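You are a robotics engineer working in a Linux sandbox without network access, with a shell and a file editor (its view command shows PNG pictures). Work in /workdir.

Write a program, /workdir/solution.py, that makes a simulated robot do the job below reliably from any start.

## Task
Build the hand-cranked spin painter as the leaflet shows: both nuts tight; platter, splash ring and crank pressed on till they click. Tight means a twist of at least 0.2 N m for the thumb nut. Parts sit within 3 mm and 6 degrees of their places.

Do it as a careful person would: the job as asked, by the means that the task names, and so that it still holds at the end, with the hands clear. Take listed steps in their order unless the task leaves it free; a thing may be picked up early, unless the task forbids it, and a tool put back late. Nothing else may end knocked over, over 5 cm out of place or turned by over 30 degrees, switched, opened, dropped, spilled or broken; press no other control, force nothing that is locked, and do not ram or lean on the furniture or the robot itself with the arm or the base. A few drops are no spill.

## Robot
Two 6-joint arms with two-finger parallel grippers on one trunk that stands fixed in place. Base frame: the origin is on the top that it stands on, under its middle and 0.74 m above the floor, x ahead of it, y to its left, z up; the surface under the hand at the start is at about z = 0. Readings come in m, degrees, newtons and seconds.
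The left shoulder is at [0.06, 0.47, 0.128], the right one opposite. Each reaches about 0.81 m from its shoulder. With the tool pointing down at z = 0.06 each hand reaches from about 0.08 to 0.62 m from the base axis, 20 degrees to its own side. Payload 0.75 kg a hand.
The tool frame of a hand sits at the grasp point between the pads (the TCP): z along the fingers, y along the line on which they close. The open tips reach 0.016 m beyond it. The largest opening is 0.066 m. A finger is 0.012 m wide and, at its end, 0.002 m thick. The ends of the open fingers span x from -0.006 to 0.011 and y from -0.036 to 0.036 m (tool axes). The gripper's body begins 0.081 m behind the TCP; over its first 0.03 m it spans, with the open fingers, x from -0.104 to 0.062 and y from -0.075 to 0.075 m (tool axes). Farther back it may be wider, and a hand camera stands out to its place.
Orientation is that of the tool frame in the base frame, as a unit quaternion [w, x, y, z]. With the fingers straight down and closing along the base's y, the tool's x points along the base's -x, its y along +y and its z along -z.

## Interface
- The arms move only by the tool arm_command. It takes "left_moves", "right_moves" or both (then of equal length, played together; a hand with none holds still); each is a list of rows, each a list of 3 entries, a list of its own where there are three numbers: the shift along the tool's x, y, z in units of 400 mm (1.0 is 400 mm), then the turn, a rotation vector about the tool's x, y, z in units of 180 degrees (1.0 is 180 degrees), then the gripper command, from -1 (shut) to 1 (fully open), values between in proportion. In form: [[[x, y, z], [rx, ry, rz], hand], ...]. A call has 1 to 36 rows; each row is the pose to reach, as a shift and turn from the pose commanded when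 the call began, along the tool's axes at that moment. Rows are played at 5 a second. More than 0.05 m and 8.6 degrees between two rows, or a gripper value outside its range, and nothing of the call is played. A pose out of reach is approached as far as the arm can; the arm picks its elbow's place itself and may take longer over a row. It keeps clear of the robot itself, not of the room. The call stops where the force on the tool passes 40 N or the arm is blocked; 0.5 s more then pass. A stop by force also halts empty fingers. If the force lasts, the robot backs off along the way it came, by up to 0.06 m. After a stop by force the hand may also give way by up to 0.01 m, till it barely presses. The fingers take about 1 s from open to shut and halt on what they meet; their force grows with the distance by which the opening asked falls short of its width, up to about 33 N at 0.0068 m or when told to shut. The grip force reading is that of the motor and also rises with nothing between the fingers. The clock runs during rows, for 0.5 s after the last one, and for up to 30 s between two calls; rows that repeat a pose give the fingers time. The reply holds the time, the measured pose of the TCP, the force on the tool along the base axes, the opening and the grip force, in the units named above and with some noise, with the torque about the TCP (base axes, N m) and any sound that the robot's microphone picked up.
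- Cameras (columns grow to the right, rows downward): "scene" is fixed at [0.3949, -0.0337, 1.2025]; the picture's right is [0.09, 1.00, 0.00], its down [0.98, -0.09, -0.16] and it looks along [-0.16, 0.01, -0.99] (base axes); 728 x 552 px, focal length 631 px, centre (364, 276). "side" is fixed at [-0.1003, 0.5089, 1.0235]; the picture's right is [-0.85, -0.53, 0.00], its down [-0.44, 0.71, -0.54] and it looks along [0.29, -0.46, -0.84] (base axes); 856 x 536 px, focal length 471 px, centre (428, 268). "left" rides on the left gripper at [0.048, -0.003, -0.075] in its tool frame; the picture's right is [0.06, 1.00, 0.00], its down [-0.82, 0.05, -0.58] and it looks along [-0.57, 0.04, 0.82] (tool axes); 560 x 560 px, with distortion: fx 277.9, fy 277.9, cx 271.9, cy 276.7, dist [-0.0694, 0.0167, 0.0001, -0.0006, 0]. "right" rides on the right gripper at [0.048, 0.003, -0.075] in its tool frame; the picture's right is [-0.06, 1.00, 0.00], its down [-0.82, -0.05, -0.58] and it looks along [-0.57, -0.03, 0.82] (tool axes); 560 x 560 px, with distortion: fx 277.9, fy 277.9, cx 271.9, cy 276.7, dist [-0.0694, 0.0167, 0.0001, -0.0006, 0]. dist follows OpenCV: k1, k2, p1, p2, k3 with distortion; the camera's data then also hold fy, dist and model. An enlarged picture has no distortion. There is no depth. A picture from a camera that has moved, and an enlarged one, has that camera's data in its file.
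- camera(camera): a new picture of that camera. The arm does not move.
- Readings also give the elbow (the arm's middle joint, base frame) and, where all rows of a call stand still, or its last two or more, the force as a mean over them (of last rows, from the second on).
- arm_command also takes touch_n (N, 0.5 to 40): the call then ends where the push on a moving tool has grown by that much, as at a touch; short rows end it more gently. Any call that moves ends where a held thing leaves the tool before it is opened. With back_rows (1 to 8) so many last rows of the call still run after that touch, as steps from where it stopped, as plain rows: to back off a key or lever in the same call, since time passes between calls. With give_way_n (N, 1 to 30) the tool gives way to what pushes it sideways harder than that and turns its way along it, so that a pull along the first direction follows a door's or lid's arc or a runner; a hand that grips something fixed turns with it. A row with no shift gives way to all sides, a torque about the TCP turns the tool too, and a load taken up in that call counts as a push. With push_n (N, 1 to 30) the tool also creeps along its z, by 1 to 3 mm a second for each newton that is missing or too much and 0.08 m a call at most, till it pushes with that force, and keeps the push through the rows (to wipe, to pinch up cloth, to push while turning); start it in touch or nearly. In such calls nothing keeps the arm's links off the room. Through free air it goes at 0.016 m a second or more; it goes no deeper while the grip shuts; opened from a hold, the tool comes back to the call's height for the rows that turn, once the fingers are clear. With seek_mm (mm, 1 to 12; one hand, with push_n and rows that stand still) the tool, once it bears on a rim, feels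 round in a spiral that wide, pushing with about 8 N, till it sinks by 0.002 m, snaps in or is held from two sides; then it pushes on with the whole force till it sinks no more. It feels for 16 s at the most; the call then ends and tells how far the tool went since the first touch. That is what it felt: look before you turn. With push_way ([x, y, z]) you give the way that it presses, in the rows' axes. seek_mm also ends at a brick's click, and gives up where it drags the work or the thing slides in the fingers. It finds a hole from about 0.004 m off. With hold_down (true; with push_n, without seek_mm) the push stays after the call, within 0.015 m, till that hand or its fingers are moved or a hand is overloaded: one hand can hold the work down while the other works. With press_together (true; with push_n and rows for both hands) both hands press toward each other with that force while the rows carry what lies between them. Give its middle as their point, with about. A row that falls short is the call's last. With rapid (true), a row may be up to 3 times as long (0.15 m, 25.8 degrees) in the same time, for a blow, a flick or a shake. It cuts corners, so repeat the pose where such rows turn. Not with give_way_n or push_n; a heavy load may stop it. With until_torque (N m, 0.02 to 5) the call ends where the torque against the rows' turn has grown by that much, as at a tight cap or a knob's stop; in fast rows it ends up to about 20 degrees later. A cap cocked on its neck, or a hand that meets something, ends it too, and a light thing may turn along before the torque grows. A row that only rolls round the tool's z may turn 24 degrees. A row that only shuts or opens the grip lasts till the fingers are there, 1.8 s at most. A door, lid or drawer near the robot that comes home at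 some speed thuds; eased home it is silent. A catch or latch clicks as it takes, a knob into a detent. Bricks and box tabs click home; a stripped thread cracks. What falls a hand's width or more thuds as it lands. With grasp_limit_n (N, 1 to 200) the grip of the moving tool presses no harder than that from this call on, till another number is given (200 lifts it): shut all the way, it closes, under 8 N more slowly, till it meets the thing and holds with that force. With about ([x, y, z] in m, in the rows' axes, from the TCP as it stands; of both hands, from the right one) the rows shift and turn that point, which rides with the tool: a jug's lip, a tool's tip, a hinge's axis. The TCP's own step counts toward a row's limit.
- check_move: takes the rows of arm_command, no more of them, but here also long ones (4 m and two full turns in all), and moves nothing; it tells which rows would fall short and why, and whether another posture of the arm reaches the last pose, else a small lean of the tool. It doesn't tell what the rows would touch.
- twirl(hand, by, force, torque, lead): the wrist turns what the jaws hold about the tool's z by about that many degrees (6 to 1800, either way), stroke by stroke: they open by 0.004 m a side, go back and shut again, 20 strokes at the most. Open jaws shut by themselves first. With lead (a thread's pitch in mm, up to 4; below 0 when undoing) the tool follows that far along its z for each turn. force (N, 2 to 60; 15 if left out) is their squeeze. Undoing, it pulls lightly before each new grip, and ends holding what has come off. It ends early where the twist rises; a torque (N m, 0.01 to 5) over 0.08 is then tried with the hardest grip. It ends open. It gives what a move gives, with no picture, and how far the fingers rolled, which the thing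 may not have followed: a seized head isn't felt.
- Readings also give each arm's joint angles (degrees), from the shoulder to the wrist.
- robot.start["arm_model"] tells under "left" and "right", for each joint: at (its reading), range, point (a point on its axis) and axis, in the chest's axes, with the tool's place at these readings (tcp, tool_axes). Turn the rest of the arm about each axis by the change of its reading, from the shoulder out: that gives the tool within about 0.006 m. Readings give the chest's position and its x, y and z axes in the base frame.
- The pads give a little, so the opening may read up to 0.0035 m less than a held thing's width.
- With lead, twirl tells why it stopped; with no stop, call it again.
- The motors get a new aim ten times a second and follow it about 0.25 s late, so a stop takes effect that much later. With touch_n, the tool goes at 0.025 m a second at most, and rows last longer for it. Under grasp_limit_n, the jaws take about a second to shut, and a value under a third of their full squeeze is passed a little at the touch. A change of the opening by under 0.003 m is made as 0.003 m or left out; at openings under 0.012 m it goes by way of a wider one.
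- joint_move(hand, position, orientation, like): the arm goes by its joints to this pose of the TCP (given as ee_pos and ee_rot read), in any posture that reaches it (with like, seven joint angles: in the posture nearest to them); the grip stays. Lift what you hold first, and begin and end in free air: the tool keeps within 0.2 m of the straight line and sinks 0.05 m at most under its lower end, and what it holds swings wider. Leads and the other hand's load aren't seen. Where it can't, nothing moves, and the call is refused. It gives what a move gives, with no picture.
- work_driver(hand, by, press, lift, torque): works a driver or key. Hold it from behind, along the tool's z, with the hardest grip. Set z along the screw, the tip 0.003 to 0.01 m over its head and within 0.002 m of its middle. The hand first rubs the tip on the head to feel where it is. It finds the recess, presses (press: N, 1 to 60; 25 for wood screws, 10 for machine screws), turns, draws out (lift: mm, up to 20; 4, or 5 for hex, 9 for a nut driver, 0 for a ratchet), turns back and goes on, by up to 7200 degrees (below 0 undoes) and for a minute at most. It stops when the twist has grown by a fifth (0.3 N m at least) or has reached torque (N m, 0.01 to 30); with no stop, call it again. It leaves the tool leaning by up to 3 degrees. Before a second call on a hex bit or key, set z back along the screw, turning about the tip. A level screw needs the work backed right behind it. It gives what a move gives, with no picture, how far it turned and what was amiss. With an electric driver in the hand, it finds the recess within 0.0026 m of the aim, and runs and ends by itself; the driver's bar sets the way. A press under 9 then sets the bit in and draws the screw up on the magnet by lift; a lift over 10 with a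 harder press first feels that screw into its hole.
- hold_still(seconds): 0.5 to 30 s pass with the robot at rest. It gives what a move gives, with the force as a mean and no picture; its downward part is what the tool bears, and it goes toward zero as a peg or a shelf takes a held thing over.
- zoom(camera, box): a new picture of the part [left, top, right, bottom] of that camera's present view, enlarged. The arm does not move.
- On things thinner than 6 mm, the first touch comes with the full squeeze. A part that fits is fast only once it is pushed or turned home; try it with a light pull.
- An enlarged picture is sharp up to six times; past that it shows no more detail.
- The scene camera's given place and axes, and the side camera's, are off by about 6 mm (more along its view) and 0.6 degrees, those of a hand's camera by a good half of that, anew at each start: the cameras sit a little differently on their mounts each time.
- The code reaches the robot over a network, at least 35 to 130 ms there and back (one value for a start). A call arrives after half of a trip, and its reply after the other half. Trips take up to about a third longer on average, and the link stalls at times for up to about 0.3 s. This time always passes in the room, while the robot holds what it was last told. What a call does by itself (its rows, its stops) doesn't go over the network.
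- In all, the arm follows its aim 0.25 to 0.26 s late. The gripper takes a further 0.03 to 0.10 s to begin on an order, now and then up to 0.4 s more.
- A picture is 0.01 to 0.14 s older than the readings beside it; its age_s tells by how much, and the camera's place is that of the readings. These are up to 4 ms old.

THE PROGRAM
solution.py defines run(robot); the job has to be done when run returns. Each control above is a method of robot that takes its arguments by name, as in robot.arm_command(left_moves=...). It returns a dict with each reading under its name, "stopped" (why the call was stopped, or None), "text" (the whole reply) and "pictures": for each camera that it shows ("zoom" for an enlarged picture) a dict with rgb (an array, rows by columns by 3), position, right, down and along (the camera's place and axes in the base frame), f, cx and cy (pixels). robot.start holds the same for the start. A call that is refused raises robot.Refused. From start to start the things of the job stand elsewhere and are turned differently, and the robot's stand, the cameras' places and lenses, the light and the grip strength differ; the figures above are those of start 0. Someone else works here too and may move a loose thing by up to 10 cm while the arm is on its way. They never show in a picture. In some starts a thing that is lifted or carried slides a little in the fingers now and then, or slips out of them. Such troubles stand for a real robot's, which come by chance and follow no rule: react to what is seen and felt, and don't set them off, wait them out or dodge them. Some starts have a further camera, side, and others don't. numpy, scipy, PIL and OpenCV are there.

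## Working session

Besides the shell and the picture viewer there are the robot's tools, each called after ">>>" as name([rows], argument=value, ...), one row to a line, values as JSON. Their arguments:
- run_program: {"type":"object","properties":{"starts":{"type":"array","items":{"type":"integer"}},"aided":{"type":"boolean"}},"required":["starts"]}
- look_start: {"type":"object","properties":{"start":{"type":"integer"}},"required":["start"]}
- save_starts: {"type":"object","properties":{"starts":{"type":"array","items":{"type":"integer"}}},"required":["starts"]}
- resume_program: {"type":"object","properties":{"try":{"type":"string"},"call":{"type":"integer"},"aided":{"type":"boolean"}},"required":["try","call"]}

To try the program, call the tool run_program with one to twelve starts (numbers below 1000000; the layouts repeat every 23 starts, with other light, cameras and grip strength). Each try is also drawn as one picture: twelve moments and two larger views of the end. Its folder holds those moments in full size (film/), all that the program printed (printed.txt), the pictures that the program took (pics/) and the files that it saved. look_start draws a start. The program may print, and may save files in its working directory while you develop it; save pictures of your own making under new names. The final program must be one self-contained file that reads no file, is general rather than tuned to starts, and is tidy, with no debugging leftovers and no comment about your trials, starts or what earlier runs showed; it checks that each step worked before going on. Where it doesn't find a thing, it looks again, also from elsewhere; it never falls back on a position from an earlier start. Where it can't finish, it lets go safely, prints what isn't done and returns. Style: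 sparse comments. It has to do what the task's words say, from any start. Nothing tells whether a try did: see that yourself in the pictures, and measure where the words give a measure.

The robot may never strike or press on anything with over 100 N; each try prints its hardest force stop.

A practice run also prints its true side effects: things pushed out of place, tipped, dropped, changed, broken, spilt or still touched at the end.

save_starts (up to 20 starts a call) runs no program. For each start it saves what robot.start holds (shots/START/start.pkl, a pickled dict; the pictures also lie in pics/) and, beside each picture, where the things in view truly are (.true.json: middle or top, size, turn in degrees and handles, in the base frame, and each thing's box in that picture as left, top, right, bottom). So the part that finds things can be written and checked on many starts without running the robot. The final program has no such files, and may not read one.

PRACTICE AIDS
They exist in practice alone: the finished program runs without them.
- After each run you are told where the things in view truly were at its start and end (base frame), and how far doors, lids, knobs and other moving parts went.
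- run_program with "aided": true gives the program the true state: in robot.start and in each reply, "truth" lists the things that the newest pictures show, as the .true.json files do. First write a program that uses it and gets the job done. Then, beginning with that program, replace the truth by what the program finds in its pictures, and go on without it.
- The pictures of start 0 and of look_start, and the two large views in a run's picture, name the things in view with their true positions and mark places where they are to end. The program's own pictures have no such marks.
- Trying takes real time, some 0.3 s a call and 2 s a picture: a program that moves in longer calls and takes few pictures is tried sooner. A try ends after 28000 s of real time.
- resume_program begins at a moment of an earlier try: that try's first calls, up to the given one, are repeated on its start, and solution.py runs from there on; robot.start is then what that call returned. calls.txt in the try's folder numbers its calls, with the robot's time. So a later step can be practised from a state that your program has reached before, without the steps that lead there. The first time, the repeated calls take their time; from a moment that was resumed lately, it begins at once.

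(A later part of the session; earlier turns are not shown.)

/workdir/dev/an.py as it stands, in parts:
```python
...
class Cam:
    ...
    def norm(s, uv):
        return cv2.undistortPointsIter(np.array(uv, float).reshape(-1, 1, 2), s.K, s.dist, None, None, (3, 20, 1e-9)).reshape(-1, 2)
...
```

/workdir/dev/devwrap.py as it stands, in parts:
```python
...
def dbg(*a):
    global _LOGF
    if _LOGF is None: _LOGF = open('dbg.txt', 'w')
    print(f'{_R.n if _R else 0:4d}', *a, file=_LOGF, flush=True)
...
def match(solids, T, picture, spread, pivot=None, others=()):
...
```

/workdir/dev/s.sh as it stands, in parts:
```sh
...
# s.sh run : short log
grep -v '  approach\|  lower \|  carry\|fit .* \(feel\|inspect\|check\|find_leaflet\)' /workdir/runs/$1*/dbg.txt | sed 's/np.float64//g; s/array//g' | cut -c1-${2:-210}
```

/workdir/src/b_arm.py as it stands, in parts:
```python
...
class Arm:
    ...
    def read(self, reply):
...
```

>>> run_program(starts=[0,1])

```text
start 0: the program ran to its end; ended at 182 s after 158 calls; force stops 0; side effects: none; picture: runs/038_start0/film.png
truly, at the start (base frame, m): spinner base middle [0.251, 0.03, 0.038], turned -91.0 degrees; axle collar middle [0.311, -0.302, 0.004], turned -151.0 degrees; axle collar middle [0.07, -0.038, 0.004], turned 64.0 degrees; axle collar middle [0.166, -0.306, 0.004], turned 166.0 degrees; large gear middle [0.402, -0.424, 0.026], turned -46.0 degrees; medium gear middle [0.0, -0.155, 0.013], turned 2.0 degrees; small gear middle [0.18, -0.247, 0.03], turned 178.0 degrees; bridge plate middle [0.36, 0.02, 0.02], turned -90.0 degrees; long spacer middle [0.109, -0.153, 0.018], turned 59.0 degrees; washer middle [0.425, -0.066, 0.014], turned -85.0 degrees; long spacer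 middle [0.285, -0.439, 0.018], turned 59.0 degrees; washer middle [0.43, -0.118, 0.014], turned -85.0 degrees; splash tub middle [0.283, 0.274, 0.028], turned -90.0 degrees; small blank canvas middle [0.057, 0.279, 0.009], turned -160.0 degrees; thumb nut middle [0.426, -0.181, 0.007], turned 162.0 degrees; thumb nut middle [0.438, 0.118, 0.007], turned 62.0 degrees
truly, at the end (base frame, m): spinner base middle [0.251, 0.03, 0.038], turned -91.0 degrees; axle collar middle [0.311, -0.302, 0.004], turned -151.0 degrees; axle collar middle [0.07, -0.038, 0.004], turned 64.0 degrees; axle collar middle [0.166, -0.306, 0.004], turned 166.0 degrees; large gear middle [0.402, -0.424, 0.026], turned -46.0 degrees; medium gear middle [0.0, -0.155, 0.013], turned 2.0 degrees; small gear middle [0.18, -0.247, 0.03], turned 178.0 degrees; bridge plate middle [0.36, 0.02, 0.02], turned -90.0 degrees; long spacer middle [0.109, -0.153, 0.018], turned 59.0 degrees; washer middle [0.425, -0.066, 0.014], turned -85.0 degrees; long spacer middle [0.285, -0.439, 0.018], turned 59.0 degrees; washer middle [0.43, -0.118, 0.014], turned -85.0 degrees; splash tub middle [0.284, 0.274, 0.028], turned -90.0 degrees; small blank canvas middle [0.057, 0.279, 0.009], turned -160.0 degrees; thumb nut middle [0.426, -0.181, 0.007], turned 162.0 degrees; thumb nut middle [0.438, 0.118, 0.007], turned 62.0 degrees

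start 1: the program ran to its end; ended at 208 s after 173 calls; force stops 0; side effects: spin ring is still touched; picture: runs/038_start1/film.png
truly, at the start (base frame, m): spinner base middle [0.304, 0.041, 0.038], turned -91.0 degrees; axle collar middle [0.163, -0.239, 0.004], turned 23.0 degrees; axle collar middle [0.256, -0.245, 0.004], turned -104.0 degrees; axle collar middle [0.105, -0.321, 0.004], turned 96.0 degrees; large gear middle [0.373, -0.226, 0.026], turned -90.0 degrees; medium gear middle [0.446, -0.415, 0.013], turned 97.0 degrees; small gear middle [0.221, -0.163, 0.03], turned 21.0 degrees; bridge plate middle [0.411, 0.012, 0.02], turned -89.0 degrees; long spacer middle [0.126, -0.062, 0.018], turned 134.0 degrees; washer middle [0.492, 0.01, 0.014], turned -86.0 degrees; long spacer middle [0.28, -0.475, 0.018], turned 134.0 degrees; washer middle [0.496, -0.041, 0.014], turned -86.0 degrees; splash tub middle [0.272, 0.311, 0.028], turned -90.0 degrees; small blank canvas middle [0.142, 0.104, 0.009], turned 60.0 degrees; thumb nut middle [0.48, 0.084, 0.007], turned -100.0 degrees; thumb nut middle [0.162, 0.036, 0.007], turned -52.0 degrees
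truly, at the end (base frame, m): spinner base middle [0.304, 0.041, 0.038], turned -91.0 degrees; axle collar middle [0.163, -0.239, 0.004], turned 23.0 degrees; axle collar middle [0.256, -0.245, 0.004], turned -104.0 degrees; axle collar middle [0.105, -0.321, 0.004], turned 96.0 degrees; large gear middle [0.373, -0.226, 0.026], turned -90.0 degrees; medium gear middle [0.446, -0.415, 0.013], turned 97.0 degrees; small gear middle [0.221, -0.163, 0.03], turned 21.0 degrees; bridge plate middle [0.411, 0.012, 0.02], turned -89.0 degrees; long spacer middle [0.126, -0.062, 0.018], turned 134.0 degrees; washer middle [0.492, 0.01, 0.014], turned -86.0 degrees; long spacer middle [0.28, -0.475, 0.018], turned 134.0 degrees; washer middle [0.496, -0.041, 0.014], turned -86.0 degrees; splash tub middle [0.27, 0.313, 0.028], turned -90.0 degrees; small blank canvas middle [0.142, 0.104, 0.009], turned 60.0 degrees; thumb nut middle [0.48, 0.084, 0.007], turned -100.0 degrees; thumb nut middle [0.162, 0.036, 0.007], turned -52.0 degrees
-1  {kind.name} does not go on")
<run_path>.Failed: the splash ring does not go on
```

```bash
cd /workdir; for s in 0 1; do sed -n '/grasp width/,$p' runs/038_start$s/dbg.txt | grep -v 'approach\| fit \|lower\|carry\|feel' | cut -c1-200 | head -48; done
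```

```text
 114 grasp width 0.002 0.0032 33.6
 128 peck [0. 0.] (0.71 -0.33 1.50 | -0.29 -0.95 0.08) -3.4 [2.  0.  2.1]
 133 ring [281.7 274.8 49.8 | -15.0 tilt 0.0] 0.7831128586272241 []
 140 down 2 [-0.25 -0.13 -2.03] [1.  0.6 1.7] 0.0658
 141 down 4 [-0.53 -0.18 -4.3 ] [ 0.8 -0.3  2.8] 0.0658
 142 down 6 [-0.18  0.01 -5.49] [-0.5 -1.   4.2] 0.0655
 143 down 8 [ 0.3  -0.27 -6.27] [-1.4  0.4  8. ] 0.065
 144    press 8 [ 0.6  -0.65 -6.72] [-0.9 -0.2 12.8] 0.0647 0.1
 145    press 11 [ 0.69 -0.65 -6.8 ] [ 1.2 -1.4 15.6] 0.0647 0.2
 146    press 14 [ 0.53 -0.6  -6.89] [-0.7 -0.4 16.4] 0.0644 0.2
 147    press 17 [ 0.42 -0.59 -7.12] [ 0.8 -0.2 17.5] 0.0644 0.1
 148    press 20 [ 0.36 -0.57 -7.42] [ 1.   0.6 20.1] 0.0641 0.0
 149    press 23 [ 0.28 -0.39 -7.63] [-0.1  0.9 22.9] 0.0641 0.0
 150    press 26 [ 0.26 -0.46 -8.02] [-0.2 -0.2 25.9] 0.0638 0.0
 151    [arm_command] heard: snap
 151    press 29 [ 0.04 -0.51 -9.  ] [ 0.4  0.2 29. ] 0.0638 0.0
 158 ring [282.3 274.6 48.9 | -15.0 tilt 0.0] 0.7935508287124872 []
  82 grasp width 0.0014 0.0032 33.1
 100 peck [0. 0.] (-0.01 -0.43 3.94 | -1.81 -0.04 -0.99) 0.0 [ 0.  -0.9  4.8]
 113 peck [0.   0.75] (0.32 0.50 5.29 | 0.07 0.94 -0.17) 0.4 [-0.2  0.   9.8]
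 124 peck [-1.25  0.25] (-1.82 -0.12 7.65 | -1.19 -1.13 -0.41) 3.5 [-0.3 -0.4  6.6]
 133 peck [ 1.25 -0.5 ] (1.58 -0.26 6.92 | -0.69 -0.42 -0.45) 1.9 [ 4.8 -0.3  6. ]
 141 peck [-0.75  1.  ] (-0.51 1.34 6.95 | -0.67 -0.63 -0.50) 2.0 [ 2.9 -0.3  5. ]
 149 peck [-0.25 -1.5 ] (0.64 -1.75 5.79 | 0.02 0.14 -0.46) -0.0 [3.4 0.  5.8]
 158 peck [-1.   -1.25] (-0.36 -1.93 6.61 | -0.26 -0.53 -0.63) 1.3 [ 1.3 -0.6  4.3]
 171 peck [1.25 1.5 ] (1.06 1.27 6.61 | -0.59 -0.45 -0.60) 1.5 [-0.5 -2.   7.4]
 173 Traceback (most recent call last):
  File "solution.py", line 1929, in run
    goal = ws.enter(seat, goal, plan.place.tool)
  File "solution.py", line 1688, in enter
    raise Failed(f"the {kind.name} does not go on")
<run_path>.Failed: the splash ring does not go on
```

```bash
cd /workdir; awk '($1>=1140 && $1<=1150) || ($1>=1266 && $1<=1310)' runs/035_start0/dbg.txt | grep -v 'approach' | cut -c1-190 | sed 's/np.float64//g'; echo; awk '($1>=790 && $1<=1031)' runs/035_start1/dbg.txt | grep 'nut \[\|gripped\|stroke\|tighten\|stopped\|peck' | cut -c1-190 | awk '{gsub(/[0-9]+\.[0-9]{5,}/, "&"); print}' | sed -E 's/([0-9]\.[0-9]{3})[0-9]+/\1/g'
```

```text
1143    lower [-0.49  1.08  2.87] [ 2.4 -0.7  1.4]
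1144    lower [0.36 0.58 0.62] [0.8 0.2 1.9]
1145    lower [ 0.03  0.86 -0.85] [2.  1.  2.5]
1146       fit 206 feel pic 297 (-0.08 0.20 -0.02 | 0.58 0.35 -0.22) 0.84
1146 feel thumb nut (0.21 -0.05 0.01 | 0.27 0.62 0.21) 0.84 width 0.0241
1146 peck [0. 0.] (-0.05 1.06 7.63 | -0.17 -0.19 -0.12) -5.3 [2.  1.  2.5]
1149       fit 207 regrip pic 298 (-0.14 -1.58 0.24 | 0.00 0.00 0.07) 0.38
1149 nut [238.1 189.9 70.9 | 92.1 tilt 0.0] 0.38 hub [237.05 188.74  70.9 ] -0.03989356964062489 J6 -139.2
1149 TROUBLE the thumb nut is not seen on its post
1268    lower [-0.27  0.34  4.09] [1.6 2.1 0.6]
1269    lower [-0.    0.61  2.9 ] [1.2 1.1 1.4]
1270    lower [-0.03  0.37  0.52] [0.5 0.8 2.2]
1271       fit 226 feel pic 363 (-0.09 -0.72 0.64 | -1.74 0.51 -1.23) 0.56
1271       fit 227 feel pic 363 (-0.15 -0.91 0.79 | -2.21 0.75 -1.00) 0.62
1271 feel thumb nut (0.70 0.10 -0.66 | -0.53 1.76 1.20) 0.56 width 0.0241
1271 peck [0. 0.] (-0.12 -0.35 9.66 | -0.62 -0.95 -2.70) -3.1 [0.5 0.8 2.2]
1274       fit 228 regrip pic 364 (-0.30 -0.47 -1.79 | 0.00 0.00 1.52) 0.55
1274 nut [248.8 -100.0 70.9 | 31.0 tilt 0.0] 0.55 hub [ 249.93 -102.08   73.76] -0.026865106872038625 J6 -139.4
1280   gripped [ 248.67 -100.05   65.17] 0.0255 0.002211429085493238 [1.   0.8  4.05]
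1281 stroke 294.1 0.1380477771081267 [1.4 0.9 1.8] 0.0249 None
1284       fit 229 regrip pic 365 (-2.00 -0.86 -0.24 | 0.00 0.00 7.86) 0.77
1284 nut [246.8 -100.8 69.6 | 38.9 tilt 0.0] 0.77 hub [ 248.62 -101.21   62.28] -0.08014108955715167 J6 -139.6
1290   gripped [ 247.46 -100.62   66.11] 0.0241 -0.03508929009198676 [1.9  3.   1.58]
1291 stroke 293.90000000000003 0.1049030362389814 [1.2 0.2 0.7] 0.0241 None
1294       fit 230 regrip pic 366 (-0.95 -0.01 -1.10 | 0.00 0.00 1.36) 0.44
1294 nut [245.8 -100.8 67.5 | 40.3 tilt 0.0] 0.44 hub [ 246.11 -100.89   64.96] -0.04101057779173965 J6 -139.3
1295   gripped [ 246.39 -101.55   64.84] 0.0258 -0.04907410149980186 [1.5  2.27 1.1 ]
1296 stroke 293.90000000000003 0.08280855350739377 [-0.2  0.4  0.9] 0.0258 None
1299       fit 231 regrip pic 367 (-1.55 -0.82 1.05 | 0.00 0.00 5.21) 0.77
1299 nut [244.3 -101.7 67.5 | 45.5 tilt 0.0] 0.77 hub [ 245.92 -101.2    64.64] -0.0735370422801529 J6 -139.2
1305   gripped [ 245.12 -101.88   65.81] 0.0241 -0.03812440614429368 [1.88 2.9  2.21]
1306 stroke 293.8 0.10061783642174825 [ 2.   3.  -0.3] 0.0241 None
1309       fit 232 regrip pic 368 (-1.10 -0.50 -1.58 | 0.00 0.00 8.14) 0.39
1309 nut [243.2 -102.2 64.9 | 53.6 tilt 0.0] 0.39 hub [ 243.3  -103.23   64.73] -0.07424946007561943 J6 -139.6
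1309 TROUBLE the thumb nut is not seen on its post

 792   gripped [304.76 184.32  65.86] 0.024 -0.025 [0.39 0.06 1.54]
 793 stroke 294.2 0.105 [-0.2  1.6 -0.2] 0.023 None
 796 nut [304.2 185.2 70.0 | 117.4 tilt 0.0] 0.76 hub [303.69 185.38  63.46] -0.051 J6 -139.8
 802   gripped [303.56 185.14  65.7 ] 0.025 -0.001 [ 3.26 -2.59  1.46]
 803 stroke 294.1 0.096 [ 2.  -1.9  0.6] 0.025 None
 806 nut [302.6 185.7 68.9 | 123.1 tilt 0.0] 0.76 hub [301.17 186.33  65.09] -0.067 J6 -139.4
 812   gripped [301.7  185.69  65.4 ] 0.024 0.020 [ 0.95 -2.16  2.72]
 813 stroke 293.800 0.106 [ 0.9 -2.5 -0.4] 0.023 None
 816 nut [302.2 185.7 68.0 | 131.2 tilt 0.0] 0.81 hub [301.77 186.88  64.36] -0.087 J6 -139.3
 817   gripped [301.68 186.98  64.26] 0.025 -0.055 [ 0.43 -0.64  1.15]
 818 stroke 294.2 0.075 [-3.2  0.7  0.7] 0.025 None
 821 nut [300.2 186.6 66.6 | 136.5 tilt 0.0] 0.81 hub [300.9  187.1   63.48] -0.040 J6 -139.1
 827   gripped [299.52 185.48  65.96] 0.024 -0.018 [-1.91  2.96  2.06]
 828 stroke 294.4 0.034 [ 0.2  1.2 -0.6] 0.024 None
 831 nut [300.3 186.4 65.9 | 145.1 tilt 0.0] 0.77 hub [299.33 185.97  65.1 ] -0.099 J6 -139.4
 832   gripped [299.41 185.1   65.24] 0.025 -0.058 [-0.63  1.22  0.75]
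 833 stroke 294.3 0.098 [ 0.8  1.2 -0.3] 0.025 None
 836 nut [300.1 186.5 64.9 | 150.7 tilt 0.0] 0.73 hub [299.19 185.14  64.46] -0.083 J6 -139.2
 842   gripped [299.54 186.74  65.43] 0.024 -0.018 [ 1.86 -2.45  3.27]
 843 stroke 293.6 0.109 [ 2.7 -4.4  1.1] 0.024 None
 846 nut [299.9 186.6 63.9 | 160.6 tilt 0.0] 0.79 hub [298.36 188.9   63.92] -0.060 J6 -139.8
 851   gripped [299.73 186.83  66.09] 0.025 0.033 [-3.97  3.79 -0.27]
 852    [arm_command] stopped in row 11 (left hand): the torque grew by the amount asked; the commanded pose is now the measured one
 852 stroke 106.299 -0.199 [-0.2  0.8 -0.3] 0.025 stopped in row 11 (left hand): the torque grew by the amount asked; the commanded pose is now the measured one
 856 nut [300.4 186.6 63.7 | 153.9 tilt 0.0] 0.77 hub [301.05 185.94  66.16] -0.065 J6 -138.9
 857   gripped [300.64 184.93  66.05] 0.025 -0.005 [ 0.8  -1.8  -0.16]
 857 stroke 0.0 -0.005 [ 0.8  -1.8  -0.16] 0.025 False
 861 tighten [0.   0.27 0.35 0.46] 0.025
 865 plan thumb nut [480.8 82.7 0.0 | 5.0 tilt 0.0] relay [110.0 30.0 0.0 | -89.8 tilt 0.0] left 2.4 0.4 0.5 [-41.  42.  66.  -6.  61.  12.] [-80.  21. 104. -11.  46.  42.]
 867 inspect thumb nut [480.8 82.8 0.0 | 5.0 tilt 0.0] 0.71 1.00
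 888 plan thumb nut [110.7 30.1 0.0 | -59.8 tilt 0.0] direct right 1.5 0.0 1.5 [84. 37. 77.  1. 67. 58.] [ 56.  20.  91.   1.  69. -29.]
 894 inspect thumb nut [111.6 29.1 0.0 | -60.1 tilt 0.0] 0.79 1.00
 924 peck [0. 0.] (0.33 -0.16 8.76 | 0.51 -0.58 -0.40) -4.1 [2.1 3.9 1.2]
 927 nut [302.1 -103.6 70.5 | -0.9 tilt 0.0] 0.84 hub [ 302.55 -105.21   72.43] -0.050 J6 -139.2
 934   gripped [ 300.83 -103.27   63.95] 0.024 -0.000 [3.2  4.49 0.91]
 935 stroke 293.5 0.139 [-0.8 -3.3  0. ] 0.023 None
 938 nut [297.7 -105.2 69.9 | 6.1 tilt 0.0] 0.60 hub [ 298.67 -105.21   63.12] -0.001 J6 -139.4
 945   gripped [ 297.2  -104.33   66.42] 0.024 -0.032 [1.99 4.65 0.78]
 946 stroke 294.5 0.120 [ 0.8  4.3 -0.4] 0.024 None
 949 nut [295.6 -105.9 69.8 | 7.8 tilt 0.0] 0.47 hub [ 297.16 -107.01   65.51] -0.050 J6 -139.6
 962   gripped [ 294.39 -105.36   66.11] 0.025 -0.021 [2.61 5.38 0.  ]
 963 stroke 293.900 0.063 [-2.2 -0.1  0.3] 0.025 None
 966 nut [292.2 -107.7 67.2 | 14.0 tilt 0.0] 0.51 hub [ 294.43 -109.07   65.81] -0.050 J6 -139.2
 972   gripped [ 290.94 -107.31   64.97] 0.023 0.009 [1.52 1.73 0.24]
 973 stroke 293.400 0.112 [-1.3 -2.7  2.9] 0.023 None
 976 nut [287.7 -109.4 66.8 | 20.5 tilt 0.0] 0.73 hub [ 289.45 -108.29   64.34] -0.059 J6 -139.1
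 982   gripped [ 287.34 -108.73   65.97] 0.025 0.039 [2.63 3.61 2.37]
 983 stroke 294.3 0.099 [2.2 2.4 3.1] 0.025 None
 986 nut [284.6 -110.4 65.6 | 26.2 tilt 0.0] 0.79 hub [ 285.73 -109.86   64.78] -0.069 J6 -139.2
 987   gripped [ 284.8  -109.47   64.79] 0.024 -0.007 [-0.98  0.12 -0.06]
 988 stroke 294.1 0.099 [0.8 2.  1. ] 0.023 None
 991 nut [284.0 -110.4 64.3 | 32.8 tilt 0.0] 0.60 hub [ 284.85 -110.01   64.19] -0.080 J6 -139.1
 992   gripped [ 284.98 -109.45   64.09] 0.025 -0.091 [1.53 2.79 0.86]
 993 stroke 294.2 0.109 [ 1.4  2.3 -0.6] 0.025 None
 996 nut [283.1 -110.5 63.5 | 37.3 tilt 0.0] 0.44 hub [ 283.73 -110.26   63.67] -0.029 J6 -139.1
1013   gripped [ 281.75 -110.24   65.72] 0.024 0.020 [1.48 2.94 0.27]
1014    [arm_command] stopped in row 11 (right hand): the torque grew by the amount asked; the commanded pose is now the measured one
1014 stroke 116.799 -0.340 [1.2 2.1 2.7] 0.023 stopped in row 11 (right hand): the torque grew by the amount asked; the commanded pose is now the measured one
1018 nut [279.9 -112.2 63.1 | 47.8 tilt 0.0] 0.57 hub [ 281.27 -109.75   65.74] -0.029 J6 -139.3
1024   gripped [ 279.14 -111.95   65.11] 0.025 -0.101 [2.69 4.66 1.12]
1024 stroke 0.0 -0.101 [2.69 4.66 1.12] 0.025 False
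1027 tighten [0.   0.4  0.35] 0.025
```

```bash
cd /workdir; for d in runs/0[1-3]*; do [ -f $d/dbg.txt ] || continue; g=$(grep -c 'grasp width' $d/dbg.txt); [ $g -gt 0 ] || continue; l=$(grep -c 'left the tool' $d/dbg.txt); m=$(grep -c 'TROUBLE.*not where' $d/dbg.txt); echo -n "$(basename $d):$g/$l/$m "; done; echo; python - <<'EOF'
import glob,re,numpy as np
for f in sorted(glob.glob('/workdir/runs/0[23]*/dbg.txt')):
    L=open(f).read().split('\n'); n=0; since=0
    for i,l in enumerate(L):
        if 'grasp width' in l: n+=1; since=0
        m=re.match(r'\s*(\d+) feel ([a-z ]+) \(([^|]*)\|([^)]*)\) ([\d.]+)',l)
        if m:
            since+=1; d=np.array(m[3].split(),float); r=np.array(m[4].split(),float)
            if np.linalg.norm(d)>(3 if since==1 else 1.8) and since<4: print(f.split('/')[3],'grasp',n,'feel#',since,m[2],d,r,m[5])
        if 'left the tool' in l: print(f.split('/')[3],'grasp',n,'DROP after feel#',since,l[:60])
EOF
```

```text
018_start1:2/0/0 022_start1:8/0/0 023_start1:4/0/0 024_start1:14/0/0 024_start4:7/0/0 024_start5:15/1/0 025_start1:18/2/0 025_start5:15/1/0 026_start0:18/0/0 026_start1:5/0/0 026_start10:14/0/0 026_start11:6/0/0 026_start2:10/0/0 026_start3:12/0/0 026_start4:7/0/0 026_start5:16/0/0 026_start6:3/0/0 027_start0:1/0/0 027_start5:1/0/0 027_start6:2/0/0 030_start0:1/0/0 030_start6:3/0/0 033_start0:2/0/0 033_start6:3/1/0 034_start0:3/0/0 034_start6:2/0/0 035_start0:23/0/3 035_start1:18/1/2 036_start0:1/0/0 037_start0:1/0/0 037_start1:1/0/0 038_start0:1/0/0 038_start1:1/0/0 
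022_start1 grasp 4 feel# 2 small gear [ 0.77  0.17 -1.79] [-0.08 -0.46  0.08] 0.45
024_start1 grasp 12 feel# 1 thumb nut [-1.26 -2.95  1.05] [-2.91 -0.87 -0.03] 0.42
024_start5 grasp 10 feel# 1 washer [-3.05  0.44  0.79] [ 0.37 -0.43 -0.13] 0.84
024_start5 grasp 13 feel# 2 thumb nut [-1.23 -0.05  2.17] [-0.12 -0.07  0.04] 0.43
024_start5 grasp 15 DROP after feel# 1  605    [arm_command] stopped in row 13 (left hand): the hel
025_start1 grasp 12 DROP after feel# 2  649    [arm_command] stopped in row 12 (left hand): the hel
025_start1 grasp 14 DROP after feel# 3  872    [arm_command] stopped in row 8 (right hand): the hel
025_start5 grasp 8 feel# 2 long spacer [-0.17  0.06  2.56] [-0.12 -0.14  0.  ] 0.87
025_start5 grasp 12 DROP after feel# 2  625    [arm_command] stopped in row 26 (left hand): the hel
025_start5 grasp 14 feel# 2 thumb nut [-1.25 -0.    1.94] [-0.43 -0.67 -1.57] 0.65
026_start10 grasp 14 feel# 1 washer [-5.48 -0.44  0.47] [-0.16  0.31 -0.01] 0.66
026_start11 grasp 4 feel# 2 small gear [-1.    0.37 -1.92] [0.3  0.06 0.02] 0.52
026_start6 grasp 3 feel# 3 axle collar [2.96 0.08 0.6 ] [ 0.46 -0.69 -0.  ] 0.73
030_start0 grasp 1 feel# 3 axle collar [-0.99  0.12  4.48] [-1.01 25.76 -0.24] 0.45
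033_start6 grasp 1 DROP after feel# 0  132    [arm_command] stopped in row 3 (right hand): the hel
035_start1 grasp 10 feel# 2 bridge plate [1.22 0.01 6.65] [-0.09 -0.02  0.34] 0.88
035_start1 grasp 17 DROP after feel# 0 1120    [arm_command] stopped in row 4 (left hand): the held
035_start1 grasp 18 feel# 1 platter [ 8.62 -2.73 -2.23] [-0.58  4.65  0.25] 0.30
035_start1 grasp 18 feel# 2 platter [10.08 -2.1  -2.66] [0.09 0.62 0.16] 0.28
035_start1 grasp 18 feel# 3 platter [ 8.53 -2.09 -2.08] [0.4  4.52 0.16] 0.34
```

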